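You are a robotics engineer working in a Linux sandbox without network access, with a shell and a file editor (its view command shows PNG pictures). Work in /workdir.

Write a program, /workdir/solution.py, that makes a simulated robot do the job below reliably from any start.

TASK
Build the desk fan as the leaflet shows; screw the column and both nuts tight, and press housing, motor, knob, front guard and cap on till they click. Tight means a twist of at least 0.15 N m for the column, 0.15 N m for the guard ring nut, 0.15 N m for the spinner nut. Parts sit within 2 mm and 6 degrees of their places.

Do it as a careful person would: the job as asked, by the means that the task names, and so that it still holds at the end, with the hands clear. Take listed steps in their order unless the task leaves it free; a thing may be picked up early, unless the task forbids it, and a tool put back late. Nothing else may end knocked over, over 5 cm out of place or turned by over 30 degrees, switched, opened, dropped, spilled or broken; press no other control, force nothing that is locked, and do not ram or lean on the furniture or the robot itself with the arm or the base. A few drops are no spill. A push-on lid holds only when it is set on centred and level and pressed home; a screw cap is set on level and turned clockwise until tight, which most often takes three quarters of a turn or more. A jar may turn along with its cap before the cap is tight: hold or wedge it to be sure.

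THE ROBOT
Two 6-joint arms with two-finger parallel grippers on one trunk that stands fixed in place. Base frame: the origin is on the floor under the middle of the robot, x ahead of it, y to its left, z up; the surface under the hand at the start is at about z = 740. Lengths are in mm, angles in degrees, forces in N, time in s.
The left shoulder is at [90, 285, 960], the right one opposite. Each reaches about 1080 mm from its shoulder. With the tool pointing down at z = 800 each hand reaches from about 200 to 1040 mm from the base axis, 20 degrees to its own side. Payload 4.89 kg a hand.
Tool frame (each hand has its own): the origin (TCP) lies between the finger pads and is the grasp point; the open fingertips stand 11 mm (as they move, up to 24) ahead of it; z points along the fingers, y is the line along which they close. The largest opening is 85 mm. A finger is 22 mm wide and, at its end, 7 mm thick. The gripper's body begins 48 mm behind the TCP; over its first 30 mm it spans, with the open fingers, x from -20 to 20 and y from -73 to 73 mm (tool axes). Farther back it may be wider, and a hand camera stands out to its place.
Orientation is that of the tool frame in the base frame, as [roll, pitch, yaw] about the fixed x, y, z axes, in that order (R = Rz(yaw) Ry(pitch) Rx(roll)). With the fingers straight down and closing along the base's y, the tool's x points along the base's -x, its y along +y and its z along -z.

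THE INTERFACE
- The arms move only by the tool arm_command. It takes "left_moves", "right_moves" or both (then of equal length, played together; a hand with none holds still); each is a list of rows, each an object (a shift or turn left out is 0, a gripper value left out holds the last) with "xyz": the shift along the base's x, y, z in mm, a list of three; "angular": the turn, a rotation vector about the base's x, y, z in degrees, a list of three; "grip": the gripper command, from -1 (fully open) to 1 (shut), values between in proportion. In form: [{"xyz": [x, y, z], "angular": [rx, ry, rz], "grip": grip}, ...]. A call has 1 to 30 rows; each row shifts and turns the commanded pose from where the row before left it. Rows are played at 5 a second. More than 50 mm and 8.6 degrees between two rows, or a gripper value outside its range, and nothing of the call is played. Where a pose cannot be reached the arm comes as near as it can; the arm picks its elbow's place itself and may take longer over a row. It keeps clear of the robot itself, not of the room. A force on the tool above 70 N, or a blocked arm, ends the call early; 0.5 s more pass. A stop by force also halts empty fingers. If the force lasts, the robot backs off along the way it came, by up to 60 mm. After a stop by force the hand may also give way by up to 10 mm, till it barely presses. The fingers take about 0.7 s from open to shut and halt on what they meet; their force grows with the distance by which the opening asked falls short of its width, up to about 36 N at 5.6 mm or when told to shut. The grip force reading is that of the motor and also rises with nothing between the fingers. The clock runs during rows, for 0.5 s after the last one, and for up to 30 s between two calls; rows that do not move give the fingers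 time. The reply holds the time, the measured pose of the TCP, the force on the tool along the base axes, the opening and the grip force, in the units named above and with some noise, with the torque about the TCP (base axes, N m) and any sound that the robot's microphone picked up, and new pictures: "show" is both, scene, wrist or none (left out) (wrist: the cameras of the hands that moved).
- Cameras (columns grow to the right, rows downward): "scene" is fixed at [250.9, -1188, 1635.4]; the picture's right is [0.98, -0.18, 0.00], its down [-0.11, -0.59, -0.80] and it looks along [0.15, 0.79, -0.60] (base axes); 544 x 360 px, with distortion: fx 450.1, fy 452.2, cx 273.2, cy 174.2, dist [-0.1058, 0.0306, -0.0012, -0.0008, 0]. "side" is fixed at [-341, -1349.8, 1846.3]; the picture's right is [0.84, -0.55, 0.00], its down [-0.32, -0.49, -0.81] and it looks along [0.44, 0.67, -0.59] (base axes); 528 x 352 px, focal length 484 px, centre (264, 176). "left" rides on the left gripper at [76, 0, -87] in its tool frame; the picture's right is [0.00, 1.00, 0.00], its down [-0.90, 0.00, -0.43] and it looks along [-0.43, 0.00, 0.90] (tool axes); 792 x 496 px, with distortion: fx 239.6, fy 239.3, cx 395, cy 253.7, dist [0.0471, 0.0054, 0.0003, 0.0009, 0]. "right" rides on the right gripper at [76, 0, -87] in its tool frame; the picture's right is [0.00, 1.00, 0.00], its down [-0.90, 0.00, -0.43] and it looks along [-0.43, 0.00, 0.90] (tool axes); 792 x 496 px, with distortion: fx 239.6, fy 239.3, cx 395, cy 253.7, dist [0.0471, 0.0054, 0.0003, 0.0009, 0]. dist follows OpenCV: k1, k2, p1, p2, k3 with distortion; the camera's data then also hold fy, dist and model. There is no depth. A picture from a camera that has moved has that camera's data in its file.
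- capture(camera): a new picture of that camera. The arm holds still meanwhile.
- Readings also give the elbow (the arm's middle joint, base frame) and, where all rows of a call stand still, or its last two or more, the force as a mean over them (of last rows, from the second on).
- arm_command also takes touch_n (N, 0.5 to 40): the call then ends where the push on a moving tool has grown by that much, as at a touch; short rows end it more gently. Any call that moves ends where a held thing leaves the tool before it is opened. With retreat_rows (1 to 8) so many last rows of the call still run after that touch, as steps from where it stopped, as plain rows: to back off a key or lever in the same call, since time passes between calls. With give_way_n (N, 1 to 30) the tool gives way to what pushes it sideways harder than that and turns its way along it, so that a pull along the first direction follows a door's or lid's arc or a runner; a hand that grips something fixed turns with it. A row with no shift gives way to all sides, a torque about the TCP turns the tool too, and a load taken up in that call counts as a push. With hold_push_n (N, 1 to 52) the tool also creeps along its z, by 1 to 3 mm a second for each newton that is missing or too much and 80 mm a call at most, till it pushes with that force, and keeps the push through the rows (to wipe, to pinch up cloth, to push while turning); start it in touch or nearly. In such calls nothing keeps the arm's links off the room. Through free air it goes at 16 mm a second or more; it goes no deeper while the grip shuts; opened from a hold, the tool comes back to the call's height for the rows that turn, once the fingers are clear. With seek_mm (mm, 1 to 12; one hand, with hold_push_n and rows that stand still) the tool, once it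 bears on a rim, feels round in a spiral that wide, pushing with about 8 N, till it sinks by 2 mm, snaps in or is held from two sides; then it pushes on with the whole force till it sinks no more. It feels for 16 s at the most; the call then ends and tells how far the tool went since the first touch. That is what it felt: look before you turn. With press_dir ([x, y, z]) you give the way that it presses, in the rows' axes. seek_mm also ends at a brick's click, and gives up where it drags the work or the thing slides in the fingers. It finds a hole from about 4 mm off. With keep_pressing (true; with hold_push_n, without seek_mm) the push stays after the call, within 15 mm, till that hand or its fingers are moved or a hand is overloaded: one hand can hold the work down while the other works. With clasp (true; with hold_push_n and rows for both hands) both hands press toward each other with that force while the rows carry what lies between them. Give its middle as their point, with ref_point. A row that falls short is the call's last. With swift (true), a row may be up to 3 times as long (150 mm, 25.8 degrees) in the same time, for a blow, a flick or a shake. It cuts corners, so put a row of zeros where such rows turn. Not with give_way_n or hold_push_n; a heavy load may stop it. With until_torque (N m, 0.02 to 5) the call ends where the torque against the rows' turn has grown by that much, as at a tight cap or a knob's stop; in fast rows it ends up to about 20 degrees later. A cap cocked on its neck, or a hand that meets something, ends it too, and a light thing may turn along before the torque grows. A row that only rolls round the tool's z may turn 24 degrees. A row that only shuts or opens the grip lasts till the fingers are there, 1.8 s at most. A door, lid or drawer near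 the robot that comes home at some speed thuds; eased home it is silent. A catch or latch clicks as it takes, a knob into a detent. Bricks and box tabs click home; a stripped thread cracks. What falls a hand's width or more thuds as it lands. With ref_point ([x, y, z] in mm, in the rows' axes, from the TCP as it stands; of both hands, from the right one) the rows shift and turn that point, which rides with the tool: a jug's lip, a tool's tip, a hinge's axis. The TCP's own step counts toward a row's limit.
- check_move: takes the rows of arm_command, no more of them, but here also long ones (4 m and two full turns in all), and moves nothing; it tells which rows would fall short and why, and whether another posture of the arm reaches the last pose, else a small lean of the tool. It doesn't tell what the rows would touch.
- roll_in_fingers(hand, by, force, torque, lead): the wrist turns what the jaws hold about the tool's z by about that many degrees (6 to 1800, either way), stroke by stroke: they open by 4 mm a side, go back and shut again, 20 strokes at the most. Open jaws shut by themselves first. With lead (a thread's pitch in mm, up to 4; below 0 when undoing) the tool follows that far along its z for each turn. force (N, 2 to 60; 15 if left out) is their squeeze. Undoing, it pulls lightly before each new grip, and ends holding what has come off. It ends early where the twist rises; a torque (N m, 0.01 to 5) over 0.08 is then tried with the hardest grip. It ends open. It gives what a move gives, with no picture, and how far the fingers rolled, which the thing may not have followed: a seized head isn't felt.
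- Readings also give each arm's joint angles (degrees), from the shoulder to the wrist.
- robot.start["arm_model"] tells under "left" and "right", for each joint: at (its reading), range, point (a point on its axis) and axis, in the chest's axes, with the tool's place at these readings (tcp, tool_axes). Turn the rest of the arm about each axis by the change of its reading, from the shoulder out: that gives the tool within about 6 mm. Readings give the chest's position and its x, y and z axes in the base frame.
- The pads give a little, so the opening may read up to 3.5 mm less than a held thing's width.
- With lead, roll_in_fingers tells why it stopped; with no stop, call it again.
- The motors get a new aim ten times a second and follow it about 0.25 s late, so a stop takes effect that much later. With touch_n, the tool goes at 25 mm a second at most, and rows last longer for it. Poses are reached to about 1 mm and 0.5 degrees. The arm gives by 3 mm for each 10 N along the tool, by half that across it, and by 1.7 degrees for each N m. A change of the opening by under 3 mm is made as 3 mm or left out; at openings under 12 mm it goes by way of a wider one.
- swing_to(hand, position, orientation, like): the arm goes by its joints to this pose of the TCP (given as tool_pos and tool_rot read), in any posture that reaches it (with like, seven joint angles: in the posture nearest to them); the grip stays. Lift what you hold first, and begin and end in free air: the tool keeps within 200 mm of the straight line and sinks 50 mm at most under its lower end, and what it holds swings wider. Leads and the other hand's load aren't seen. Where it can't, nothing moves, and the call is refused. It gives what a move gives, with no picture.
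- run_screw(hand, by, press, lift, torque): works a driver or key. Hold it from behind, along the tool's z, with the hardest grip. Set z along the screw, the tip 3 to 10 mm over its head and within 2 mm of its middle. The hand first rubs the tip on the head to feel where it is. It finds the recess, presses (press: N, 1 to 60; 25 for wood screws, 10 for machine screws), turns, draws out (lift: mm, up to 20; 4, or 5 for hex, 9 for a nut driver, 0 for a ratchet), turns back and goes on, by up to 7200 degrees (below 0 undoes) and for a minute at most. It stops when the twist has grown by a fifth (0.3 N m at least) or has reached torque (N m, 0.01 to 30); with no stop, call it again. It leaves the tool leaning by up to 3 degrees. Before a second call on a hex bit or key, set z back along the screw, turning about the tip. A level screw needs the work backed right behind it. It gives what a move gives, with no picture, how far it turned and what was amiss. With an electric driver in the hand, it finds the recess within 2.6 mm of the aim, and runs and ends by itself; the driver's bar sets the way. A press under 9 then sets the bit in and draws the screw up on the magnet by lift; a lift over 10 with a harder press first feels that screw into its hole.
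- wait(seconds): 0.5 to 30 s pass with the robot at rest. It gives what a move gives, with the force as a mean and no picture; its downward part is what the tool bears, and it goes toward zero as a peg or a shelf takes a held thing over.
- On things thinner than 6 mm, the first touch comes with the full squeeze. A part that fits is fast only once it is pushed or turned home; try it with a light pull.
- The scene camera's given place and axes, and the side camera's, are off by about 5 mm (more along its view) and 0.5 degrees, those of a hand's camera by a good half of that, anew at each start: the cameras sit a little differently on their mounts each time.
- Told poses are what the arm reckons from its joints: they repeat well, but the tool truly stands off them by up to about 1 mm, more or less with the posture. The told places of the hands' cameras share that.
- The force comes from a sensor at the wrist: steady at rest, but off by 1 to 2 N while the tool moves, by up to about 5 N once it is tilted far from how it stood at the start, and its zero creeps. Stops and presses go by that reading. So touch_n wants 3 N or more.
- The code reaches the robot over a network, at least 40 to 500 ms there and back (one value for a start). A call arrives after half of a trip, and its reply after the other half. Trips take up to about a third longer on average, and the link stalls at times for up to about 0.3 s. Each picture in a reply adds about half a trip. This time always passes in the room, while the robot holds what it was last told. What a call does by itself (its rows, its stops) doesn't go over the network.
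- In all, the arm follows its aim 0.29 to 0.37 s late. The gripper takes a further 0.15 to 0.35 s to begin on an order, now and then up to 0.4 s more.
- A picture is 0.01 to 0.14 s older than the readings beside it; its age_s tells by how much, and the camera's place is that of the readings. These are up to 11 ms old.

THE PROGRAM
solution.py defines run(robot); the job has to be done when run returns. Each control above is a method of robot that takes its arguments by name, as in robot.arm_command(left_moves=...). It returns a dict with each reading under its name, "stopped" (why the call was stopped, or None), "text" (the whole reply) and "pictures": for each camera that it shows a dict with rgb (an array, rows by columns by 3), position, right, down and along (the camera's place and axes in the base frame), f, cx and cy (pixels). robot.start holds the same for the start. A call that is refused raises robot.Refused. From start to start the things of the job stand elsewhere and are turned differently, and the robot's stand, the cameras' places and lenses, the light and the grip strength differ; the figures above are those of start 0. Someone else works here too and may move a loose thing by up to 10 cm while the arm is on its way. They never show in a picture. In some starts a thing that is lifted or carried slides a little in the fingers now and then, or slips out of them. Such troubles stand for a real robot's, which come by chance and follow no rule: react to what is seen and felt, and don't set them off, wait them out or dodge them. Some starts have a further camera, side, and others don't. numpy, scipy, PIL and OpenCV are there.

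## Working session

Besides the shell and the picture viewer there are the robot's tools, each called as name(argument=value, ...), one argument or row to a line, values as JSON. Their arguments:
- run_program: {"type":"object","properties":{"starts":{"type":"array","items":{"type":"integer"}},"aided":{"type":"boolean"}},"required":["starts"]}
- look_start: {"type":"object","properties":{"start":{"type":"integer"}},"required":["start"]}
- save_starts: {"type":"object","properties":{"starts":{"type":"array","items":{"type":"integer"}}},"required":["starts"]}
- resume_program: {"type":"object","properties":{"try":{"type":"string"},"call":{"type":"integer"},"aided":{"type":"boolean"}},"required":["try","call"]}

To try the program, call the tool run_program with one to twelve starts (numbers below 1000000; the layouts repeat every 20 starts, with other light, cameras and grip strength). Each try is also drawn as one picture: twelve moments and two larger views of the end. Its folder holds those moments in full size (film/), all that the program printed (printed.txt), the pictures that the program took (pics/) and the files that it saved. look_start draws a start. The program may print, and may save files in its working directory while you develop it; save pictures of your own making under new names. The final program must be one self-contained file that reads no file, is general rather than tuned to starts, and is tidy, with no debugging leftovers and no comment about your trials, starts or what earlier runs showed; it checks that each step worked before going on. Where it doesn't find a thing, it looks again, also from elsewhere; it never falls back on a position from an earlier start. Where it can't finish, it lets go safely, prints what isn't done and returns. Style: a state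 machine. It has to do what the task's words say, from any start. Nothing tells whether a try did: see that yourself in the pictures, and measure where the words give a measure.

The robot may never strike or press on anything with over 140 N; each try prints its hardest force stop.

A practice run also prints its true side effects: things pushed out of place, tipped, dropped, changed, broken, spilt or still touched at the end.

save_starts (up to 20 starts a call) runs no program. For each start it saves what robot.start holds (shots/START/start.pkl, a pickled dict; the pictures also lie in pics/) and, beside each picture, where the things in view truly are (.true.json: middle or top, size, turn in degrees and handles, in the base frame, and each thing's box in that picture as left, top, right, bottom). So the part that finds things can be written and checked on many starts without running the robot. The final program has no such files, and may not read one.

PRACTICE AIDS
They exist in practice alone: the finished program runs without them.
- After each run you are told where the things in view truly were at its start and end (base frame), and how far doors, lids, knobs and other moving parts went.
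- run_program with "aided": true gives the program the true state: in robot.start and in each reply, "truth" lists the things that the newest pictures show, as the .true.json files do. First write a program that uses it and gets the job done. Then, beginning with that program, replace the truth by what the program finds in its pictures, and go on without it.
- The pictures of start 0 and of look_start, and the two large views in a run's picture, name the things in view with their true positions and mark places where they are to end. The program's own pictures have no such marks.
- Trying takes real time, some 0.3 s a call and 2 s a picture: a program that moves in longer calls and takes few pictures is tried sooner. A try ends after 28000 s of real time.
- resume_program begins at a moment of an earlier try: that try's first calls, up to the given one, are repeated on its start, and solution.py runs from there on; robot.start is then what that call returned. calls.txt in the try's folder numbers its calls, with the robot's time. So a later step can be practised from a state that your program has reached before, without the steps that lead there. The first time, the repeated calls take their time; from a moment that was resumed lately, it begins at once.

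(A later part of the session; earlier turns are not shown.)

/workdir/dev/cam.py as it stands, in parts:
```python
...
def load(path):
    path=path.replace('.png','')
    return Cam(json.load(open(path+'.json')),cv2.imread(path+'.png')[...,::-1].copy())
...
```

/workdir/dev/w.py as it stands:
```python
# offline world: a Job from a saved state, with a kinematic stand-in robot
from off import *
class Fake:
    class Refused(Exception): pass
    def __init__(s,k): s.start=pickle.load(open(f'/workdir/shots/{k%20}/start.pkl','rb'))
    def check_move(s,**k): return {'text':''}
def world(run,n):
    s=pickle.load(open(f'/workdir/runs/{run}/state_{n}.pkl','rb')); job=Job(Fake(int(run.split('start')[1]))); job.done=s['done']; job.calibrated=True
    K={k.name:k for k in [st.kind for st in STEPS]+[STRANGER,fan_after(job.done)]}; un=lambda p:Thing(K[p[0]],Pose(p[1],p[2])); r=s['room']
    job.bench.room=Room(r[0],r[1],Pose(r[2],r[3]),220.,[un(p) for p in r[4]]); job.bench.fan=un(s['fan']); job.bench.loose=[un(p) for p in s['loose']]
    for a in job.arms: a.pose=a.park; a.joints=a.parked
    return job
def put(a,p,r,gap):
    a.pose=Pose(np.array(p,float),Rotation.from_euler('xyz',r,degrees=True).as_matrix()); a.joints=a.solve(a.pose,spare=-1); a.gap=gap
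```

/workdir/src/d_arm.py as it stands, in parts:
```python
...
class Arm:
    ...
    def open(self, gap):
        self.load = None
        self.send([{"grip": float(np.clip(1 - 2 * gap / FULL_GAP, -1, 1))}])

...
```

```bash
cd /workdir && cat src/f_job.py
```

```text
# ---------------------------------------------------------------- the job

class Job:
    """The state machine. Each state is a method that returns the next one.

    After set_up, each step of the leaflet goes
        choose, prepare, inspect, pick, carry, insert, (press | screw, tighten), release, verify, advance.
    A part that lies over, out of reach or in the way first goes through move_aside or drag, and study.
    Before the cover hides it, the switch is looked at once more; where it leans, turn_back has it set again.
    A setback in any state leads to recover, then to study or search; too many in one step lead to finish.
    """

    SETBACKS_A_STEP = 9
    SURVEY = [(440, 340), (580, 340), (720, 340), (720, 110), (580, 110), (440, 110)]
    SURVEY_HEIGHT = 1040.0
    TWIST = 3.0                     # how far the cover may be turned against the base
    PUSH = 8                        # on a nut: it holds the fan on the table, and the fingers do not slide

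    def __init__(self, robot):
        self.robot = robot
        self.arms = [Arm(robot, side) for side in SIDES]
        self.bench = Bench(self.arms)
        self.calibrated = False
        self.fan_seen_by = None     # the arm that has measured the fan's place
        self.fan_is_lost = self.stock_is_stale = False
        self.chosen = None          # the part that is to be taken next
        self.gripped = None         # the view of the part when the fingers had closed on it
        self.turns_back = 0
        self.begin_step([])

    def begin_step(self, done):
        self.done, self.todo = done, [step for step in STEPS if step not in done]
        self.bench.fan = self.bench.fan and Thing(fan_after(done), self.bench.fan.pose)
        self.setbacks = self.moves_aside = 0
        self.bench.shunned = []
        self.fixed = False          # whether the part has clicked or is tight
        self.phantoms = []          # things taken for the part that were not there to grasp
        self.look_for([])

    def look_for(self, leads, other=None):
        """Begins a hunt at these places for the step's part, or for one of another kind."""
        self.leads, self.other, self.searched, self.likeliest, self.plan = leads, other, False, None, None
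        return self.study

    @property
    def step(self):
        return self.todo[0]

    @property
    def seat(self):
        return self.bench.fan.pose @ self.step.seat(self.step.home)

    @property
    def sought(self):
        return self.other or self.step.kind

    def run(self):
        state = self.set_up
        while state:
            try:
                state = state()
            except (Setback, self.robot.Refused) as setback:
                print(f"{state.__name__}: {setback}")
                self.setbacks += 1
                self.stock_is_stale |= self.setbacks % 2 == 0
                state = self.recover if self.setbacks <= self.SETBACKS_A_STEP else self.finish

    # -- helpers

    def arms_for(self, place):
        return sorted(self.arms, key=lambda arm: abs(arm.points[0][1] - place[1]))

    def travel(self, arm, goals, into=()):
        """Goes to the first goal that has a free way; feelingly where that leads down in between things."""
        route = next(filter(None, (self.bench.route(arm, goal, into) for goal in islice(goals, 0, 24, 2))), None)
        if route:
            goal, feelingly = route[-1], bool(into) and length(route[-3].at - route[-1].at) > 8
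            arm.follow(route[:-2] if feelingly else route)
            if feelingly and arm.feel(route[-2:], 5, 5):
                raise Setback("something is in the way")
        if not route or length(goal.at - arm.pose.at) > 25:
            self.back_out(arm)
            raise Setback(f"the {arm.side} hand has no free way")
        arm.trail[-2:] = route[1:]
        if length(goal.at - arm.pose.at) > 3 or length(rotation_vector(goal.axes @ arm.pose.axes.T)) > 2:
            arm.settle(goal, 1.0)

    def back_out(self, arm):
        """Takes the hand a good way back as it has come, so far as that is still free."""
        way, trail, bench = [arm.pose], arm.trail[::-1], self.bench
        for pose in trail:
            between = [pose.shifted(share * (way[-1].at - pose.at)) for share in (0, 0.25, 0.5, 0.75)]
            postures = arm.postures([*way, pose], spare=-1)
            if (length(way[-1].at - arm.pose.at) > 250 or length(way[-1].at - pose.at) > 250 or not postures
                    or bench.hand_clearance(between, arm.gap, arm.load) < -4
                    or not bench.links_are_clear(arm, postures, -4)):
                break
            way.append(pose)
        arm.trail = trail[len(way) - 1:][::-1] + [way[-1]] * 2
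        arm.follow(way, 30)

    def park(self, arm):
        if length(arm.park.at - arm.pose.at) > 10:
            self.travel(arm, [arm.park])
        arm.trail = []

    def make_room_for(self, arm):
        for other in self.arms:
            if other is not arm:
                self.park(other)

    def make_ready_to_look(self, arm):
        self.make_room_for(arm)
        arm.open(FULL_GAP)
        if arm.trail and not self.bench.route(arm, arm.park):
            self.back_out(arm)

    def survey(self):
        """Pictures of the whole table from above, by both hands."""
        views = []
        for arm in self.arms:
            self.make_ready_to_look(arm)
            for x, y in self.SURVEY:
                place = fingers_down((x, arm.outward * y, self.SURVEY_HEIGHT), 0)
                if self.bench.hand_clearance([place], FULL_GAP) > 10 and self.bench.route(arm, place):
                    self.travel(arm, [place])
                    views.append(arm.look())
        return views

    def take_stock(self, views):
        """Finds the fan and the loose parts."""
        bench, kinds = self.bench, [step.kind for step in self.todo]
        chart = bench.room.chart(views)
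        if self.calibrated:
            fan, = find_parts(chart, bench.room, [bench.fan.kind], near=bench.fan.middle)
            if fan and self.fan_is_lost:
                bench.fan = fan
            loose = find_parts(chart, bench.room, kinds, [bench.fan])
        else:
            bench.fan, *loose = find_parts(chart, bench.room, [fan_after([])] + kinds)
        bench.loose, self.fan_seen_by = list(filter(None, loose)), None
        self.fan_is_lost = self.stock_is_stale = False
        if bench.fan is None:
            raise Setback("the fan's base is not to be seen")

    def calibrate(self, arm):
        """Corrects the camera's mount from views of the base at several turns of the wrist."""
        self.make_room_for(arm)
        fan = self.bench.fan
        bearing = np.degrees(np.arctan2(*(fan.middle - arm.points[0])[1::-1]))
        views = [self.look_down(arm, fan, bearing + yaw, distance)
                 for yaw, distance in zip(range(-150, 151, 60), (150, 230) * 3)]
        trials = []
        for depth in (0, -6, 6, -12, 12):
            arm.eye.mount = np.array([0.0, 0, depth, 0, 0, 0])
            trials.append((arm.eye.mount, [(view, found) for view in views if (found := locate(view, fan, 20))]))
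        arm.eye.mount, finds = max(trials, key=lambda trial: sum(found.score for _, found in trial[1]))
        views, starts = [view for view, _ in finds], [found.pose for _, found in finds]
        if (len(finds) < 4
                or fit_outline(views, fan.kind.outline, starts[0], (6, 4, 2, 1.5), arm.eye, starts).support < 0.5):
            arm.eye.mount = np.zeros(6)
            raise Setback("the fan's base is not where it was")

    def sweep(self, views, kind):
        """Searches the views of the whole table for a part in any pose; gives the finds, the best first."""
        bench, found = self.bench, []
        for x, y in product(np.arange(90, 600, 200), np.arange(100, Room.WIDTH, 205)):
            spot = np.array([bench.room.front + x, bench.room.left - y, TABLE + 15])
            nearest = sorted(views, key=lambda view: length(view.camera().at - spot))[:4]
            found.append(self.find_part(nearest, kind, spot))
        found = [thing for thing in found if thing and bench.room.distance(thing.centre) > 0]
        return sorted(found, key=lambda thing: -thing.score)

    def find_faint_parts(self, views):
        """Searches the views more closely for the parts that the stock shows only faintly."""
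        for faint in [thing for thing in self.bench.loose if thing.score < 0.15]:
            self.bench.loose.remove(faint)
            found = [faint] + [thing for thing in self.sweep(views, faint.kind) if thing.score > 0.55]
            best = max(found, key=lambda thing: thing.score + 0.2 * thing.overlaps(faint))
            self.bench.loose.append(replace(best, studied=False))

    def look_down(self, arm, thing, yaw, distance=145.0):
        heights = thing.kind.outline.points[:, 2]
        spot = thing.middle + max(heights.mean(), np.percentile(heights, 80)) * UP
        self.travel(arm, self.bench.outlooks(arm, spot, yaw, distance))
        return arm.look()

    def look_round(self, spot):
        """Views of a spot from all round."""
        views, distance, (first, second) = [], 195 + 0.6 * self.sought.reach, self.arms_for(spot)
        at_work = first.pose.at[2] > 1150 > second.pose.at[2] and abs(spot[1]) < 150
        for arm in (second, first) if at_work else (first, second):
            self.make_ready_to_look(arm)
            bearing = np.degrees(np.arctan2(*(spot - arm.points[0])[1::-1]))
            for yaw in np.linspace(-140, 140, 5)[::1 if wrap(yaw_of(arm.pose) - bearing) < 0 else -1]:
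                for pose in islice(self.bench.outlooks(arm, spot, bearing + yaw, distance, 27, 40), 0, 12, 3):
                    if self.bench.route(arm, pose):
                        self.travel(arm, [pose])
                        views.append(arm.look())
                        break
            if len(views) > 2:
                break
        return views

    def find_part(self, views, kind, spot):
        """A part of this kind as the views show it near the spot, or None."""
        bench, step = self.bench, self.step
        finder = Finder(views, kind, spot, bench.room, bench.things(bench.suspects) + self.phantoms)
        found = [finder.find()]
        if (kind is step.kind and length((self.seat.at - spot)[:2]) < Finder.RANGE
                and (kind is not SWITCH or self.switch_stands(views))):
            seats = [self.seat.raised(rise) for rise in np.linspace(0, step.entry - step.home, 8)]
            found += [thing for thing in finder.try_seats(seats) if self.rise_in_seat(thing) is not None]
        return max(filter(None, found), key=lambda thing: thing.score, default=None)

    def examine(self, arm, thing, yaw):
        """The upright thing as the hand's camera sees it from straight above, and that view."""
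        misses = 0
        for _ in range(4):
            view = self.look_down(arm, thing, yaw + 100 * misses)
            found = locate(view, thing)
            if found and length(found.middle - thing.middle) < 6:
                return found, view
            thing, misses = found or thing, misses + (found is None)
            if misses == 2:
                break
        raise Setback(f"the {thing.kind.name} is not where it was")

    def examine_fan(self, arm, yaw):
        """The same for the fan; looks from higher up where it has been moved."""
        bench = self.bench
        try:
            return self.examine(arm, bench.fan, yaw)
        except Setback:
            self.fan_is_lost = True
            found = locate(self.look_down(arm, bench.fan, yaw, 250), bench.fan, 115)
            if found is None:
                raise
        bench.fan = found
        seen, self.fan_is_lost = self.examine(arm, found, yaw), False
        return seen

    def switch_stands(self, views):
        seat = next(self.bench.fan.pose @ step.seat(step.home) for step in POCKETS if step.kind is SWITCH)
        return Finder(views, SWITCH, seat.at, None, [self.bench.fan_for(SWITCH)]).shows_upright(seat)

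    def twist_in_seat(self, thing):
        return wrap(thing.yaw - Thing(thing.kind, self.seat).yaw, thing.kind.period) if thing.kind.period else 0.0

    def rise_in_seat(self, thing):
        """How far above its home the step's part sits in its seat; None if it is elsewhere or askew."""
        step, offset = self.step, thing.centre - self.seat.place(thing.kind.centre)
        slack = 2 if self.fixed and step.fixing != "lay" else 1
        inside = thing.kind is step.kind and length(offset[:2]) < 3 * slack and offset[2] < step.entry - step.home
        return offset[2] if inside and thing.tilt < 9 * slack and abs(self.twist_in_seat(thing)) < 12 else None

    def first_plan(self, thing, arms):
        return next(self.bench.plans(thing, self.step, arms), None)

    def height_of_load(self):
        return (self.plan.arm.pose @ self.plan.load.held).at[2] - TABLE

    def is_in_seat(self, early):
        """Whether a part that touches so much too early is in its seat, and has only slid in the fingers."""
        if early < 3 or self.step in POCKETS:
            return early < POCKET_DEPTH / 2
        view = self.plan.arm.look()
        if self.step.kind is COVER and abs(twist_between(self.gripped, view)) > self.TWIST:
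            raise Setback("the cover has turned in the fingers")
        return slide_between(self.gripped, view) > max(early - 4, 2.5)

    def is_fast(self, arm):
        """Whether the held part stays in the fan under a light pull."""
        arm.unload()
        pull = -arm.send([{"xyz": [0, 0, 2.2]}, {}, {}, {}])[arm.side + "_force"][2]
        arm.send([{"xyz": [0, 0, -2.2 + max(pull, 0) / 3.2]}])
        return pull > 3

    def wind_back(self):
        """Lets go of the nut, turns the wrist back as far as is free, and grips again, clear of what is under it."""
        arm, load, grip = self.plan.arm, self.plan.load, self.step.kind.grip
        nut = (arm.pose @ load.held).raised(max(self.step.home + 0.5 - self.height_of_load(), 0))
        arm.unload()
        arm.open(load.width + 10)
        arm.send([{"angular": [0, 0, 20]}] * (self.bench.free_turn(arm, 1) // 20) + [{}])
        arm.settle(fingers_down(nut.at + (grip.tips[2] + tip_ahead(grip.width)) * UP, yaw_of(arm.pose)), 0.6)
        arm.shut_on(load)
        load.held = upright(0, 0, arm.pose.at[2] - nut.at[2]) @ Pose(np.zeros(3), load.held.axes)

    def turn_on(self, pace, torque):
        """One clockwise stroke; gives whether the twist grew to torque."""
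        arm = self.plan.arm
        rows = [{"angular": [0, 0, -pace]}] * min(self.bench.free_turn(arm, -1) // pace, 30)
        return bool(rows and arm.send(rows, hold_push_n=self.PUSH, until_torque=torque)["stopped"])

    def set_down(self, arm, aside):
        """Puts the held part on the table, to be studied there."""
        put = aside.pose @ arm.load.held.inverse()
        self.travel(arm, [put.raised(12)])
        arm.feel([put.raised(-6)], 2.5, 4)
< truncated lines 301-334 >
...loose if thing.kind is kind]
        if len(supposed) == sum(step.kind is kind for step in self.todo):
            bench.loose.remove(supposed[0])
        self.find_faint_parts(views)
        found = list(filter(None, [self.likeliest, *self.sweep(views, kind)[:4]]))
        self.searched, self.likeliest = True, None
        for spot in [thing.centre for thing in found] + [self.seat.at + 15 * UP]:
            if all(length(spot - lead) > 40 for lead in self.leads):
                self.leads.append(spot)
        return self.study

    def study(self):
        """Looks from all round at a place where the part may be, to learn how it lies."""
        kind = self.sought
        if self.leads and not (self.fan_is_lost or self.stock_is_stale):
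            spot = self.leads.pop(0)
            thing = self.find_part(self.look_round(spot), kind, spot)
            if thing and length(thing.centre - spot) > 60:
                thing = self.find_part(self.look_round(thing.centre), kind, thing.centre)
            self.likeliest = max(filter(None, (thing, self.likeliest)), key=lambda thing: thing.score, default=None)
            if thing is None or thing.score < Finder.SURE:
                return self.study
        elif not self.searched:
            return self.search
        if self.likeliest is None:
            raise Setback(f"the {kind.name} is not to be found")
        self.bench.loose.insert(0, self.likeliest)
        self.bench.suspects = []
        return self.choose

    def choose(self):
        """Picks the next part of the leaflet, or first one that is too near to the fan."""
        if not self.todo:
            return self.finish
        bench = self.bench
        thing = next((thing for thing in bench.loose if thing.kind is self.step.kind), None)
        if thing is None:
            return self.look_for([])
        if thing.stands:
            thing = bench.in_the_way(thing, self.step) or bench.soon_overhung(self.step) or thing
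        self.chosen = thing
        if thing.stands or thing.studied:
            return self.prepare
        bench.loose.remove(thing)
        return self.look_for([thing.centre], thing.kind)

    def prepare(self):
        """Works out which arm takes the chosen part, and how."""
        bench, step, thing = self.bench, self.step, self.chosen
        rise, twist, arms = self.rise_in_seat(thing), self.twist_in_seat(thing), self.arms_for(thing.middle)
        is_home = rise is not None and rise < 2 and (step.kind is not COVER or abs(twist) < self.TWIST)
        if is_home and (self.fixed or step.fixing == "lay"):
            bench.loose.remove(thing)
            return self.advance
        if self.moves_aside > 7:
            self.moves_aside = 4
            raise Setback(f"the {thing.kind.name} does not come to stand within reach")
        self.plan = None
        if rise is not None:
            thing.pose = self.seat.raised(rise).spun(twist)
            self.plan = next(bench.plans_in_seat(thing, self.seat, arms), None)
        self.plan = self.plan or self.first_plan(thing, arms)
        return self.drag if self.plan is None else self.inspect if thing.stands else self.pick

    def drag(self):
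        """Draws a part that cannot be taken as it lies away from what is in the way."""
        thing, top = self.chosen, self.chosen.hull()[:, 2].max()
        arm, tool, shift = next(self.bench.drags(thing, self.arms_for(thing.middle)), (None,) * 3)
        if arm is None or thing.hull()[:, 2].min() > TABLE + 40 or (thing.studied and thing.score < Finder.LIKELY):
            raise Setback(f"the {thing.kind.name} cannot be taken as it lies")
        self.moves_aside += 1
        self.make_room_for(arm)
        arm.open(0)
        self.travel(arm, [tool.raised(12)], [self.bench.fan] if thing.overlaps(self.bench.fan) else [])
        arm.feel([tool.raised(TABLE + 2 - top)], 3, 3.5)
        arm.follow([arm.pose.shifted(shift)], 3, hold_push_n=4, press_dir=[0, 0, -1])
        arm.follow([tool.shifted(shift).raised(20)], 10)
        self.bench.loose.remove(thing)
        return self.look_for([thing.centre + shift / 2], thing.kind)

    def inspect(self):
        """Measures the fan and the part with the hand that is to join them."""
        arm, thing = self.plan.arm, self.plan.thing
        self.make_room_for(arm)
        arm.open(self.plan.gap)
        if (self.fan_seen_by is not arm or thing.kind is COVER) and not self.plan.aside:
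            (self.bench.fan, view), self.fan_seen_by = self.examine_fan(arm, yaw_of(self.plan.put)), arm
            if thing.kind is COVER and self.turns_back < 3 and not self.switch_stands([view]):
                return self.turn_back
        thing.pose = self.examine(arm, thing, yaw_of(self.plan.pick))[0].pose
        plan = self.first_plan(thing, [arm])
        if plan is None:
            self.moves_aside += 1
            return self.choose
        self.plan = plan
        return self.pick

    def pick(self):
        """Takes the part, and checks its width between the fingers."""
        plan, arm = self.plan, self.plan.arm
        self.make_room_for(arm)
        if abs(arm.gap - plan.gap) > 2:
            arm.open(plan.gap)
        approach = plan.pick.axes[:, 2]
        depth = ((plan.pick.at - plan.thing.hull()) @ approach).max() + tip_ahead(plan.load.width)
        hover = backed_off(plan.pick, min(depth + 14, 70))
        self.travel(arm, [hover], [self.bench.fan] if plan.thing.overlaps(self.bench.fan) else [])
        arm.settle(hover, 0.6)
        if arm.feel([plan.pick], 5, 5):
            arm.follow([backed_off(arm.pose, 2)])
            if length(arm.pose.at - plan.pick.at) > 4.5:
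                raise Setback(f"the fingers met something on the way to the {plan.thing.kind.name}")
        arm.shut_on(plan.load)
        slack = arm.pose.local(plan.thing.pose.at) - plan.load.held.at
        plan.load.held = plan.load.held.shifted(slack * (1, 0, 1))
        self.bench.loose.remove(plan.thing)
        self.fixed = False
        if plan.aside:
            return self.move_aside
        self.gripped = arm.look()
        return self.insert if plan.in_seat else self.carry

    def move_aside(self):
        """Stands the part where it can be taken from straight above, or turns it nearer to that."""
        self.moves_aside += 1
        return self.set_down(self.plan.arm, self.plan.aside)

    def carry(self):
        """Brings the part over its seat, and checks the hold and the fan's place there."""
        plan, arm, step, fan_checked = self.plan, self.plan.arm, self.step, False
        for _ in range(4):
            plan.put = self.bench.seat_for(arm, plan.load, step, plan.put)
            if plan.put is None:
                raise Setback(f"the seat of the {step.kind.name} is out of reach")
            self.travel(arm, [plan.put.raised(step.entry - step.home + 5)], [self.bench.fan])
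            view, fan = arm.look(), self.bench.fan
            twist = twist_between(self.gripped, view) if step.kind is COVER else 0
            if abs(twist) > 0.8 * self.TWIST:
                plan.load.held = plan.load.held @ upright(0, 0, 0, twist)
                continue
            fit = fit_outline([view], fan.kind.outline, fan.pose)
            if fan_checked or fit.in_sight < 0.1 or (fit.support > 0.5 and length(fit.pose.at - fan.pose.at) < 2.5):
                break
            found, fan_checked = self.examine_fan(arm, yaw_of(plan.put))[0], True
            if length(found.middle - fan.middle) > 1.2:
                self.bench.fan = found
        else:
            raise Setback(f"the {step.kind.name} keeps turning in the fingers")
        return self.insert

    def insert(self):
        """Lowers the part into its seat, feeling for the way in where it catches."""
        plan, arm, step = self.plan, self.plan.arm, self.step
        arm.clicked, yielding = False, step.kind is REAR_GUARD
        start = plan.put.raised(self.height_of_load() - step.home)
        if plan.in_seat:
            arm.follow([start])
        arm.settle(start)
        for seek in (0, 4, 0, 5, None):
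            depth = max(self.height_of_load() - step.start, 0) + (2 if yielding else 7)
            if not arm.feel([arm.pose.raised(-depth)], 3, 4) and not yielding:
                raise Setback(f"the {step.kind.name} meets nothing in its seat")
            early = self.height_of_load() - step.start
            if self.is_in_seat(early):
                plan.load.held = plan.load.held.raised(max(early, 0))
                if step.fixing == "screw" and early > 2:
                    self.wind_back()
                return {"lay": self.release, "click": self.press, "screw": self.screw}[step.fixing]
            if seek is not None and yielding:
                ring = [arm.pose.shifted((2 + seek / 4) * turn_z(angle)[0]) for angle in range(0, 361, 30)]
                arm.follow(ring + [arm.pose])
            elif seek is not None:
                arm.send([{}] * 4, hold_push_n=8, **({"seek_mm": seek} if seek else {}))
                arm.unload()
        raise Setback(f"the {step.kind.name} does not go into its seat")

    def press(self):
        """Presses harder and harder till the part clicks, or else holds under a pull."""
        arm = self.plan.arm
        for force in (18, 28, 38):
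            if not arm.clicked:
                arm.send([{}] * 6, hold_push_n=force)
        if not arm.clicked and not self.is_fast(arm):
            raise Setback(f"the {self.step.kind.name} does not click")
        return self.release

    def screw(self):
        """Runs the thread down till it bears."""
        for _ in range(16):
            if self.bench.free_turn(self.plan.arm, -1) < 120:
                self.wind_back()
            if self.turn_on(10, 0.13) and self.height_of_load() < self.step.home + 2:
                return self.tighten
        raise Setback(f"the {self.step.kind.name} does not run down its thread")

    def tighten(self):
        """Turns on with fresh grips till the twist, in N m, is twice running safely above what counts as tight.

        A weak grip slips before the higher twist. The wrist springs back at a stop, so a short plain turn ends it.
        """
        stops = 0
        for torque in (0.24,) * 6 + (0.2,) * 4:
            self.wind_back()
            stops = stops + 1 if self.turn_on(4, torque) else 0
            if stops == 2:
                self.plan.arm.send([{"angular": [0, 0, -3.5]}] * 2, hold_push_n=self.PUSH)
                return self.release
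        raise Setback(f"the {self.step.kind.name} does not get tight")

    def release(self):
        """Lets go of the fitted part and rises from it."""
        arm = self.plan.arm
        self.fixed = True
        arm.unload()
        arm.open(arm.load.width + (6 if self.step.kind is WEIGHT else 10))
        arm.follow([arm.pose.raised(30)], 12)
        return self.verify

    def verify(self):
        """Looks whether the fan shows the part in its seat."""
        arm, bench, seated = self.plan.arm, self.bench, Thing(self.step.kind, self.seat)
        fan = Thing(fan_after([*self.done, self.step]), bench.fan.pose)
        bench.loose.append(seated)
        try:
            fan, view = self.examine(arm, fan, yaw_of(arm.pose))
        finally:
            bench.loose.remove(seated)
        if (colour_share(view, seated, seated.kind.filled) < 0.3
                or fit_outline([view], fan.kind.outline, fan.pose, (1.5,)).support < 0.68):
            raise Setback(f"the {seated.kind.name} does not show in its seat")
        if seated.kind is COVER and abs(wrap(fan.yaw - bench.fan.yaw)) > self.TWIST:
            raise Setback("the cover sits turned against the base")
        bench.fan.pose, self.fan_seen_by = fan.pose, arm
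        return self.advance

    def advance(self):
        """Counts the part as one with the fan, and turns to the next step."""
        self.begin_step([*self.done, self.step])
        return self.choose

    def turn_back(self):
        """Takes up the switch's step again."""
        print("the speed switch does not stand upright in its pocket")
        self.turns_back += 1
        self.begin_step([step for step in self.done if step.kind is not SWITCH])
        self.bench.suspects = [Thing(SWITCH, self.seat.raised(POCKET_DEPTH))]
        return self.look_for([self.seat.at + 15 * UP])

    def recover(self):
        """Frees the hands, and starts to look for the part."""
        reply = self.robot.wait(seconds=1.5)
        for arm in self.arms:
            arm.read(reply)
        if not self.calibrated:
            return self.set_up
        plan, bench, self.fan_seen_by = self.plan, self.bench, None
        if plan is None:
            return self.look_for([])
        arm, part = plan.arm, Thing(plan.load.kind, plan.arm.pose @ plan.load.held)
        if plan.thing in bench.loose:
            part = plan.thing
            bench.loose.remove(part)
            bench.shunned.append(plan.pick)
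            if part.studied and part.score < Finder.SURE and self.setbacks % 3 == 0:
                self.phantoms.append(part)
        over_fan = length(part.middle - bench.fan.middle) < 75
        in_fan = over_fan and not plan.aside and self.height_of_load() < self.step.entry
        if arm.load and not (in_fan and self.step.fixing != "lay" and self.is_fast(arm)):
            if in_fan:
                arm.follow([arm.pose.raised(self.step.entry + 8 - self.height_of_load())], 8)
            aside = bench.spot_for(arm, arm.load, plan.aside.pose.axes[2] if plan.aside else UP, arm.pose)
            if aside is None:
                raise Setback(f"there is no place for the {arm.load.kind.name}")
            return self.set_down(arm, aside)
        arm.unload()
        arm.open(max(plan.load.width + 8, arm.gap))
        if arm.pose.at[2] < self.SURVEY_HEIGHT:
            arm.follow([backed_off(arm.pose, 40)], 10)
        leads = [part.middle + 15 * UP]
        if part.kind is self.step.kind and (self.fixed or length(part.middle - bench.fan.middle) < 130):
            leads.insert(0 if over_fan or self.fixed else 1, self.seat.at + 15 * UP)
            rises = np.linspace(0, self.step.entry - self.step.home + part.kind.reach / 2, 3)
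            bench.suspects = [Thing(part.kind, self.seat.raised(rise)) for rise in rises]
        return self.look_for(leads, part.kind)

    def finish(self):
        """Lets go, takes the hands clear and tells what is not done."""
        for arm in self.arms:
            try:
                if arm.load:
                    arm.feel([arm.pose.raised(TABLE - arm.pose.at[2])], 4, 4)
                    arm.open(arm.gap + 12)
                self.park(arm)
            except (Setback, self.robot.Refused) as setback:
                print(f"the {arm.side} hand stays where it is: {setback}")
        missing = [step.kind.name for step in self.todo]
        print("not fitted: " + ", ".join(missing) if missing else "the fan is built")


def run(robot):
    Job(robot).run()
```

```bash
cd /workdir && cat runs/077_start6103/printed.txt | head -30; sed -n 225,275p runs/077_start6103/calls.txt | cut -c1-220; ls runs/077_start6103/pics | awk -F_ '$1>=255 && $1<=320' | grep png | tr '\n' ' '
```

```text
inspect: the base cover is not where it was
the fan is built
225 481.7 s arm_command
226 482.7 s arm_command
227 489.7 s arm_command
228 492.1 s arm_command
229 494.0 s arm_command
230 495.0 s arm_command
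231 496.4 s arm_command
232 497.6 s arm_command
233 498.9 s arm_command
234 500.1 s arm_command
235 503.6 s arm_command
236 504.8 s arm_command
237 506.2 s arm_command
238 507.9 s arm_command
239 508.9 s arm_command
240 514.3 s arm_command
241 515.9 s arm_command
242 521.8 s arm_command
243 522.9 s arm_command
244 526.0 s arm_command
245 527.0 s arm_command
246 529.0 s arm_command
247 530.3 s arm_command
248 532.3 s arm_command
249 533.9 s arm_command
250 535.0 s arm_command
251 538.0 s arm_command
252 539.6 s arm_command
253 540.7 s arm_command
254 542.0 s arm_command
255 543.2 s arm_command
256 544.5 s arm_command
257 545.7 s arm_command
258 547.7 s arm_command
259 549.7 s arm_command
260 551.2 s arm_command
261 552.6 s arm_command
262 554.4 s arm_command
263 555.9 s arm_command
264 557.8 s arm_command
265 558.8 s arm_command
266 564.9 s arm_command
267 566.5 s arm_command
268 572.3 s arm_command
269 573.4 s arm_command
270 576.2 s arm_command
271 577.2 s arm_command
272 580.3 s arm_command
273 581.3 s arm_command
274 584.2 s arm_command
275 585.2 s arm_command
255_left.png 258_left.png 262_left.png 266_left.png 270_left.png 280_left.png 284_right.png 287_right.png 292_right.png 295_right.png 308_right.png 312_left.png 314_left.png 316_left.png 319_left.png 
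```

```bash
cd /workdir && grep -n "def twist_between" -A28 solution.py; grep -n "^COVER" -B2 -A16 solution.py; grep -n "^KNOB" -A12 solution.py; grep -n "^STEPS" -B16 -A22 solution.py
```

```text
1182:def twist_between(before, after):
1183-    """How far the held cover has turned, by where its hole shows darkest against the lid in two views."""
1184-    angles, found = np.arange(-20, 20, 0.25), []
1185-    for view, slide in ((before, 0), (after, slide_between(before, after))):
1186-        poses = row_of(view.tool @ view.load.held.raised(slide) @ upright(0, 0, 0, angle) for angle in angles)
1187-        lid, hole = (view.tones(view.project(poses.place_each(circle(radius, 20, y=-36, count=24).points))).mean((1, 2))
1188-                     for radius in (5, 3.2))
1189-        found.append(angles[np.argmax(lid - hole)])
1190-    return found[1] - found[0]
1191-
1192-
1193-# ---------------------------------------------------------------- the arms
1194-
1195-class Setback(Exception):
1196-    """Something did not go as it was meant to."""
1197-
1198-
1199-@dataclass
1200-class Load:
1201-    """The part in a hand."""
1202-    kind: Kind
1203-    held: Pose              # in the tool's frame
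1204-    width: float
1205-
1206-
1207-def hand_balls(gap):
1208-    """Balls (x, y, z, radius in the tool's frame) that cover the gripper and its camera."""
1209-    tip, inner = tip_ahead(gap), gap / 2
1210-    balls = []
301-               box(20, 34, 21), rectangle(14, 28, 22), rectangle(32, 46, 22), Grip(34, (8, 0, 14.5)), 180,
302-               reversible=True, clarity=0.21)
303:COVER = Kind("base cover", "beige", [Block(0, 20, 62), Block(20, 30, 18.5)],
304-             circle(62, 19.5, TOP) + circle(10.25, 30) + circle(4, 20, y=-36, count=30),
305-             circle(52, 20) + circle(26, 20), circle(68, 20) + circle(6, 30) + circle(2, 20, y=-36, count=50),
306-             Grip(37, (0, 0, 22)), 360, (circle(10.25, 30), circle(4, 20, y=-36, count=30)), clarity=0.3)
307-KNOB = Kind("speed knob", "teal", [Block(0, 15, 11)],
308-            drum(11, 0, 14.5), circle(7, 15), circle(16, 15), Grip(22, (0, 0, 3)), holes=(circle(3.2, 0),))
309-COLUMN = Kind("column", "teal", [Block(0, 55, 14), Block(55, 66, 8)],
310-              drum(14, 0, 55), circle(11, 55) + circle(5, 66), circle(20, 55), Grip(28, (0, 0, 36)),
311-              holes=(circle(4, 0),))
312-HOUSING = Kind("motor housing", "beige",
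313-               [Block(0, 17, 15.5), cage(17, 34, 15.5), Block(34, 43, 20), Block(43, 46, 28), Block(46, 60, 18, 14.3)],
314-               drum(28, 43, 46) + circle(14.3, 60), circle(24, 46), circle(34, 46), Grip(36, (0, 0, 48)),
315-               holes=(circle(8, 0),), clarity=0.22)
316-MOTOR = Kind("motor", "brown", [Block(0, 36, 14), Block(36, 76, 2.5)],
317-             drum(13.4, 0, 36), circle(10, 36), circle(20, 36), Grip(28, (0, 0, 28.5)), clarity=0.16)
318-REAR_GUARD = Kind("rear guard", "beige",
319-                  [Block(0, 3, 31, 18.6), Block(29, 40, 71.5, 67.5), Block(29, 34, 74, 71.5),
307:KNOB = Kind("speed knob", "teal", [Block(0, 15, 11)],
308-            drum(11, 0, 14.5), circle(7, 15), circle(16, 15), Grip(22, (0, 0, 3)), holes=(circle(3.2, 0),))
309-COLUMN = Kind("column", "teal", [Block(0, 55, 14), Block(55, 66, 8)],
310-              drum(14, 0, 55), circle(11, 55) + circle(5, 66), circle(20, 55), Grip(28, (0, 0, 36)),
311-              holes=(circle(4, 0),))
312-HOUSING = Kind("motor housing", "beige",
313-               [Block(0, 17, 15.5), cage(17, 34, 15.5), Block(34, 43, 20), Block(43, 46, 28), Block(46, 60, 18, 14.3)],
314-               drum(28, 43, 46) + circle(14.3, 60), circle(24, 46), circle(34, 46), Grip(36, (0, 0, 48)),
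315-               holes=(circle(8, 0),), clarity=0.22)
316-MOTOR = Kind("motor", "brown", [Block(0, 36, 14), Block(36, 76, 2.5)],
317-             drum(13.4, 0, 36), circle(10, 36), circle(20, 36), Grip(28, (0, 0, 28.5)), clarity=0.16)
318-REAR_GUARD = Kind("rear guard", "beige",
319-                  [Block(0, 3, 31, 18.6), Block(29, 40, 71.5, 67.5), Block(29, 34, 74, 71.5),
340-
341-@dataclass(frozen=True)
342-class Step:
343-    """One part's way into the fan. Heights are those of the part's foot above the table."""
344-    kind: Kind
345-    fixing: str             # "lay", "click" or "screw"
346-    entry: float            # above this it can touch nothing
347-    start: float            # where it rests before it is pressed or turned
348-    home: float
349-    radius: float = 0.0     # of a seat beside the fan's axis
350-    bearing: float = 0.0
351-
352-    def seat(self, height):
353-        return upright(0, 0, height, self.bearing) @ upright(self.radius, 0, 0)
354-
355-
356:STEPS = [
357-    Step(WEIGHT, "lay", 13, 4, 4, 32, 0),
358-    Step(WEIGHT, "lay", 13, 4, 4, 32, 180),
359-    Step(SWITCH, "lay", 13, 4, 4, 36, -90),
360-    Step(BATTERY, "lay", 13, 4, 4, 33, 90),
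361-    Step(COVER, "lay", 44, 14, 14),
362-    Step(KNOB, "click", 43, 35.5, 34, 36, -90),
363-    Step(COLUMN, "screw", 58, 47.3, 44),
364-    Step(HOUSING, "click", 110, 100.5, 99),
365-    Step(MOTOR, "click", 159, 133, 132),
366-    Step(REAR_GUARD, "lay", 170, 144, 144),
367-    Step(RING_NUT, "screw", 170, 157, 147),
368-    Step(PROPELLER, "lay", 208, 172, 172),
369-    Step(SPINNER, "screw", 208, 202, 196),
370-    Step(FRONT_GUARD, "click", 186, 179.2, 178),
371-    Step(CAP, "click", 232, 224.3, 223.4),
372-]
373-KINDS = [step.kind for step in STEPS]
374-POCKETS, POCKET_DEPTH = STEPS[:4], 8.2
375-
376-
377-def fan_after(done):
378-    """The fan as one part, when these steps are done."""
```

```bash
cd /workdir && python3 - <<'E'
from PIL import Image
import glob
ims=[f'runs/077_start6103/pics/{n}.png' for n in ('258_left','262_left','266_left','270_left','280_left','284_right','295_right','308_right','312_left')]
W,H=528,330
m=Image.new('RGB',(W*3,H*3))
for i,p in enumerate(ims):
    im=Image.open(p).convert('RGB').crop((132,80,660,410))
    m.paste(im,((i%3)*W,(i//3)*H))
m.save('/tmp/m6103.png')
E
```

```text
(no output)
```

View /tmp/m6103.png

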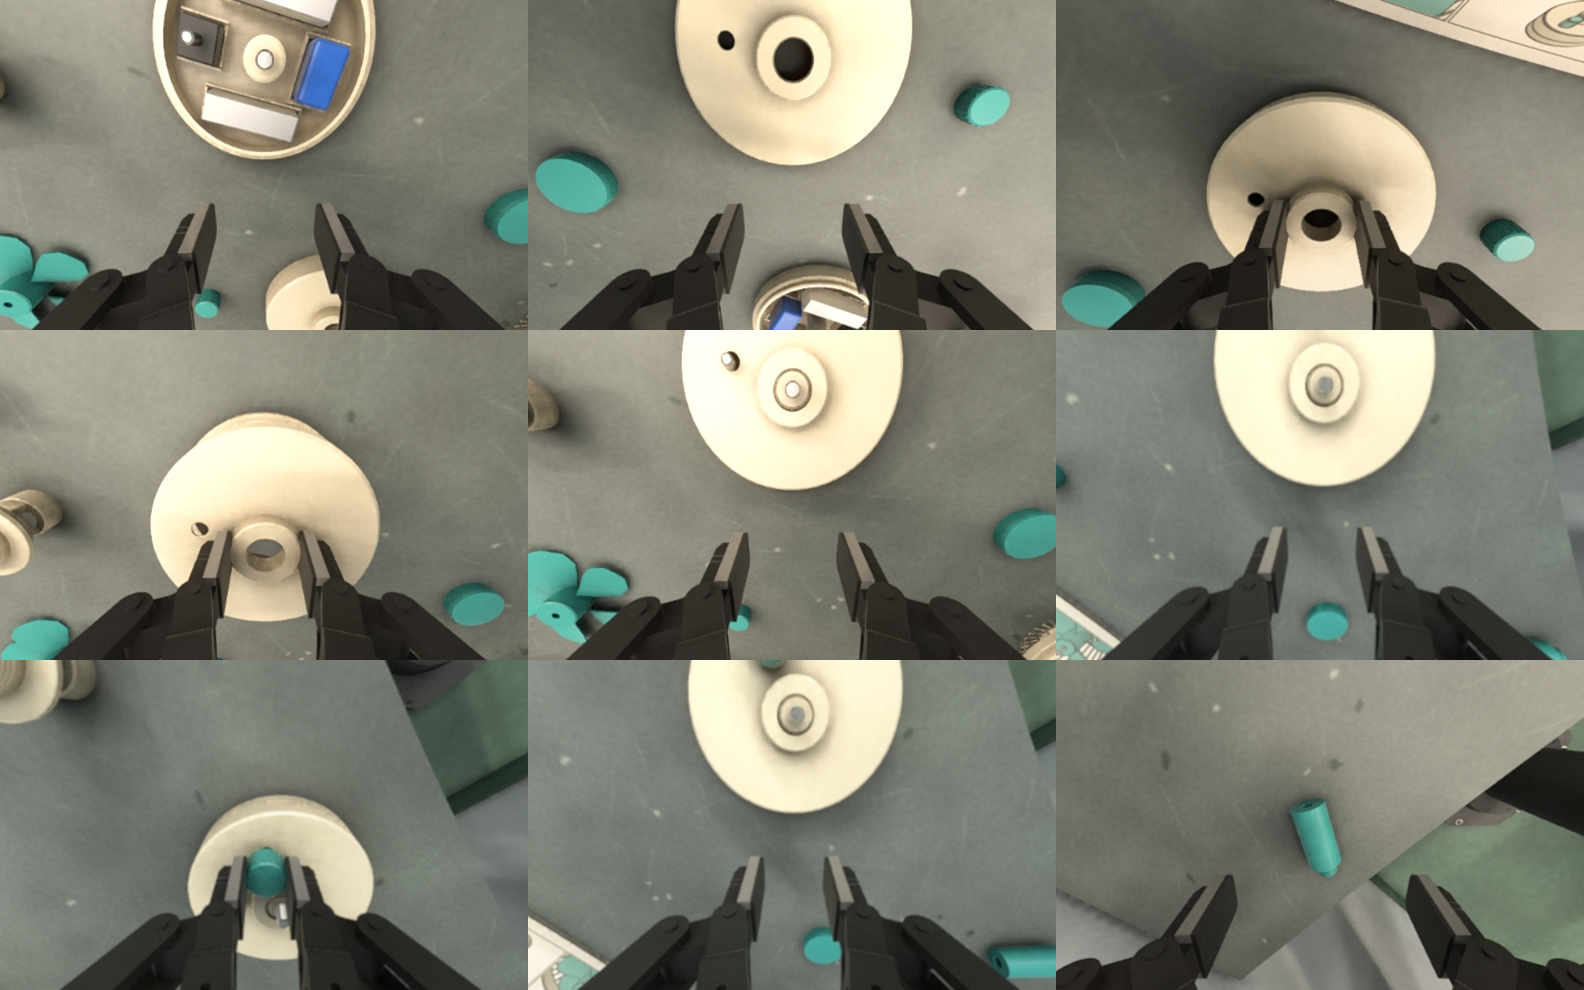

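```bash
cd /workdir && cat > solution.py <<'E'
def run(robot):
    for side in ("left","right"):
        r = robot.capture(camera=side)
        for t in r.get("truth", []):
            if any(k in t.get("name","") for k in ("base","switch","knob")):
                print(side, {k: v for k, v in t.items() if k not in ("box","handles")})
E
python3 - <<'E'
import json
for n in ('262_left','266_left','270_left','280_left','284_right','295_right','308_right'):
    d=json.load(open(f'/workdir/runs/077_start6103/pics/{n}.json'))
    print(n,{k:d[k] for k in d if k in('time','position','call','age_s')})
E
```

```text
262_left {'position': [775.1, 104.8, 906.1], 'age_s': 0.127}
266_left {'position': [849.1, 120.5, 871.7], 'age_s': 0.124}
270_left {'position': [475.2, 36.0, 920.9], 'age_s': 0.11}
280_left {'position': [552.0, 37.4, 929.3], 'age_s': 0.128}
284_right {'position': [552.9, 36.7, 927.2], 'age_s': 0.113}
295_right {'position': [494.2, -57.6, 900.0], 'age_s': 0.098}
308_right {'position': [552.6, 35.8, 932.2], 'age_s': 0.109}
```

resume_program(
  try="077_start6103",
  call=245,
  aided=true,
)

```text
start 6103: the program ran to its end; ended at 528 s after 2 calls; force stops 0; side effects: none; picture: runs/079_start6103/film.png
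truly, at the start (base frame, mm): desk fan base middle [549.0, 34.0, 769.0], turned -14.0 degrees; ballast weight middle [491.0, 219.0, 751.0], turned -168.0 degrees; ballast weight middle [635.0, 438.0, 751.0], turned 157.0 degrees; battery pack middle [678.0, 324.0, 751.0], turned -150.0 degrees; speed switch middle [542.0, 235.0, 759.0], turned -21.0 degrees; base cover middle [724.0, 126.0, 755.0], turned 175.0 degrees; rear guard middle [795.0, 337.0, 760.0], turned -94.0 degrees; propeller middle [743.0, -171.0, 752.0], turned -31.0 degrees; column middle [495.0, 374.0, 754.0], turned 150.0 degrees; speed knob middle [768.0, -14.0, 747.0], turned -102.0 degrees; motor housing middle [566.0, -141.0, 770.0], turned -84.0 degrees; desk fan motor middle [482.0, -163.0, 778.0], turned -53.0 degrees; guard ring nut middle [489.0, -327.0, 746.0], turned -151.0 degrees; spinner nut middle [518.0, -421.0, 749.0], turned -117.0 degrees; front guard middle [718.0, -402.0, 767.0], turned -117.0 degrees; hub cap middle [699.0, 18.0, 747.0], turned -94.0 degrees
truly, at the end (base frame, mm): desk fan base middle [551.0, 37.0, 769.0], turned -14.0 degrees; ballast weight middle [582.0, 29.0, 755.0], turned 166.0 degrees; ballast weight middle [520.0, 45.0, 755.0], turned -14.0 degrees; battery pack middle [559.0, 69.0, 755.0], turned 165.0 degrees; speed switch middle [540.0, 3.0, 765.0], turned 166.0 degrees; base cover middle [551.0, 37.0, 769.0], turned -22.0 degrees; rear guard middle [795.0, 337.0, 760.0], turned -94.0 degrees; propeller middle [743.0, -171.0, 752.0], turned -31.0 degrees; column middle [495.0, 374.0, 754.0], turned 150.0 degrees; speed knob middle [768.0, -14.0, 747.0], turned -102.0 degrees; motor housing middle [566.0, -141.0, 770.0], turned -84.0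 degrees; desk fan motor middle [482.0, -163.0, 778.0], turned -53.0 degrees; guard ring nut middle [489.0, -327.0, 746.0], turned -151.0 degrees; spinner nut middle [518.0, -421.0, 749.0], turned -117.0 degrees; front guard middle [718.0, -402.0, 767.0], turned -117.0 degrees; hub cap middle [662.0, 239.0, 747.0], turned -94.0 degrees
left {'name': 'desk fan base', 'centre': [551.0, 37.0, 769.0], 'size': [124.0, 124.0, 58.0], 'yaw': -14.0, 'tilt': 0, 'foot_top_z': [740.0, 798.0]}
left {'name': 'speed switch', 'centre': [540.0, 3.0, 765.0], 'size': [20.0, 20.0, 39.0], 'yaw': 166.0, 'tilt': 8, 'foot_top_z': [744.0, 785.0]}
left {'name': 'base cover', 'centre': [551.0, 37.0, 769.0], 'size': [124.0, 124.0, 30.0], 'yaw': -22.0, 'tilt': 0, 'foot_top_z': [754.0, 784.0]}
left {'name': 'speed knob', 'centre': [768.0, -14.0, 747.0], 'size': [22.0, 22.0, 15.0], 'yaw': -102.0, 'tilt': 0, 'foot_top_z': [740.0, 755.0]}
right {'name': 'desk fan base', 'centre': [551.0, 37.0, 769.0], 'size': [124.0, 124.0, 58.0], 'yaw': -14.0, 'tilt': 0, 'foot_top_z': [740.0, 798.0]}
right {'name': 'speed switch', 'centre': [540.0, 3.0, 765.0], 'size': [20.0, 20.0, 39.0], 'yaw': 166.0, 'tilt': 8, 'foot_top_z': [744.0, 785.0]}
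right {'name': 'base cover', 'centre': [551.0, 37.0, 769.0], 'size': [124.0, 124.0, 30.0], 'yaw': -22.0, 'tilt': 0, 'foot_top_z': [754.0, 784.0]}
right {'name': 'speed knob', 'centre': [768.0, -14.0, 747.0], 'size': [22.0, 22.0, 15.0], 'yaw': -102.0, 'tilt': 0, 'foot_top_z': [740.0, 755.0]}
```

```bash
cd /workdir && cp dev/final_v5.py solution.py && cat dev/cov2.py | head -60; echo ------; cat dev/cov.py | head -40; echo -----; cat dev/build.sh; ls src; cat dev/h_tw.py | head -60
```

```text
from w import *
def trial(job,t):
    b=job.bench; out=[]; arms=job.arms_for(t.middle)
    for k in range(6):
        p=job.first_plan(t,arms)
        if not p:
            d=next(b.drags(t,arms),None)
            if d: d[0].gap=0
            out.append(d and ('drag',d[0].side,round(angle_between(-d[1].axes[:,2],UP)),d[2].round().tolist(),bool(b.route(d[0],d[1].raised(12),[b.fan] if t.overlaps(b.fan) else [])))); break
        p.arm.gap=p.gap; depth=((p.pick.at-t.hull())@p.pick.axes[:,2]).max()+tip_ahead(p.load.width)
        ok=bool(b.route(p.arm,backed_off(p.pick,min(depth+14,70)),[b.fan] if t.overlaps(b.fan) else [])); out.append((p.arm.side[0],round(angle_between(-p.pick.axes[:,2],UP)),round(yaw_of(p.pick)),ok))
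        if ok: break
        b.shunned.append(p.pick)
    return out
for run,n,fan,r,ang in [('036_start24',367,(674,17),105,358),('036_start21',422,(757,10),104,22),('036_start21',552,(736,-53),95,29),('036_start25',553,(641,65),92,41),('040_start37',417,(665,-37),88,345),('040_start37',417,(693,39),92,348),('050_start200',None,(490,-74),93.4,10)]:
    if n is None: n=[int(f.split('_')[-1][:-4]) for f in glob.glob(f'/workdir/runs/{run}/state_*.pkl') if pickle.load(open(f,'rb'))['done']==14][0]
    job=world(run,n); b=job.bench; kind=job.step.kind; b.loose=[t for t in b.loose if t.kind is not kind]
    b.fan=Thing(b.fan.kind,upright(*fan,TABLE,b.fan.yaw)); t=Thing(kind,upright(*(b.fan.middle+r*turn_z(ang)[0]))); b.loose.append(t)
    print(run,kind.name,trial(job,t),flush=True)
------
from w import *
import collections
part=int(sys.argv[1]); rng=np.random.default_rng(part); C=collections.Counter(); runs=sorted(glob.glob('/workdir/runs/036_*')+glob.glob('/workdir/runs/040_*'))
for D in runs[part::2]:
    run=D.split('/')[-1]; St={}
    for f in glob.glob(D+'/state_*.pkl'): St[pickle.load(open(f,'rb'))['done']]=int(f.split('_')[-1][:-4])
    for done in (10,12,14):
        if done not in St: continue
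        for rep in range(int(sys.argv[2])):
            job=world(run,St[done]); b=job.bench; kind=job.step.kind
            b.loose=[t for t in b.loose if t.kind is not kind]; f0=b.fan.pose
            while 1:
                b.fan=Thing(b.fan.kind,f0.shifted(turn_z(rng.uniform(0,360))[0]*rng.uniform(0,100)))
                r=rng.uniform(64+kind.reach,135); ang=rng.uniform(0,360); t=Thing(kind,upright(*(b.fan.middle+r*turn_z(ang)[0])))
                if b.room.holds(b.fan.middle,70) and b.room.holds(t.middle,kind.reach+3) and all(o.distance(t.hull()).min()>2 and o.distance(b.fan.hull()).min()>2 for o in b.loose): break
            b.loose.append(t); arms=job.arms_for(t.middle); t0=time.time()
            p=job.first_plan(t,arms)
            if p:
                p.arm.gap=p.gap; depth=((p.pick.at-t.hull())@p.pick.axes[:,2]).max()+tip_ahead(p.load.width)
                res='aside' if p.aside else 'fit'; ok=b.route(p.arm,backed_off(p.pick,min(depth+14,70)),[b.fan] if t.overlaps(b.fan) else [])
            else:
                d=next(b.drags(t,arms),None); res='drag' if d else 'NONE'; ok=True
                if d: d[0].gap=0; ok=b.route(d[0],d[1].raised(12),[b.fan] if t.overlaps(b.fan) else [])
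            res+='' if ok else '-NOROUTE'; C[kind.name,res]+=1
            if 'NO' in res: print(run,St[done],kind.name,res,'fan',b.fan.middle[:2].round(),'r',round(r),'ang',round(ang),'easel',round(float(b.room.easel_distance(t.middle))),'front',round(t.middle[0]-b.room.front),f'{time.time()-t0:.0f}s',flush=True)
print(sorted(C.items()))
-----
#!/bin/bash
# build.sh [final | state.pkl]
cd /workdir; cat src/[a-y]_*.py > solution.py
if [ "$1" != final ]; then
  python3 - "$1" <<'P' >> solution.py
import re,sys
s=open('/workdir/src/f_job.py').read(); s=s[s.index('# -- states'):]
print('_STATES=',re.findall(r'def (\w+)\(self\):',s)); print('_RESUME=',repr(sys.argv[1] and '/workdir/'+sys.argv[1]))
P
  cat dev/z_debug.py >> solution.py
fi
python3 -m py_compile solution.py
a_geometry.py
b_parts.py
c_vision.py
c_whereabouts.py
d_arm.py
e_plan.py
f_job.py

_ins=Job.insert
def insert(self):
    if self.step.kind is COVER and not _D.get('tw'):
        _D['tw']=1; s=self.seat; self.plan.put=s.spun(_TW)@s.inverse()@self.plan.put
        self.plan.arm.follow([self.plan.put.raised(35)])
    return _ins(self)
Job.insert=insert
_adv=Job.advance
def advance(self):
    r=_adv(self); return self.finish if self.done==7 else r
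Job.advance=advance
```

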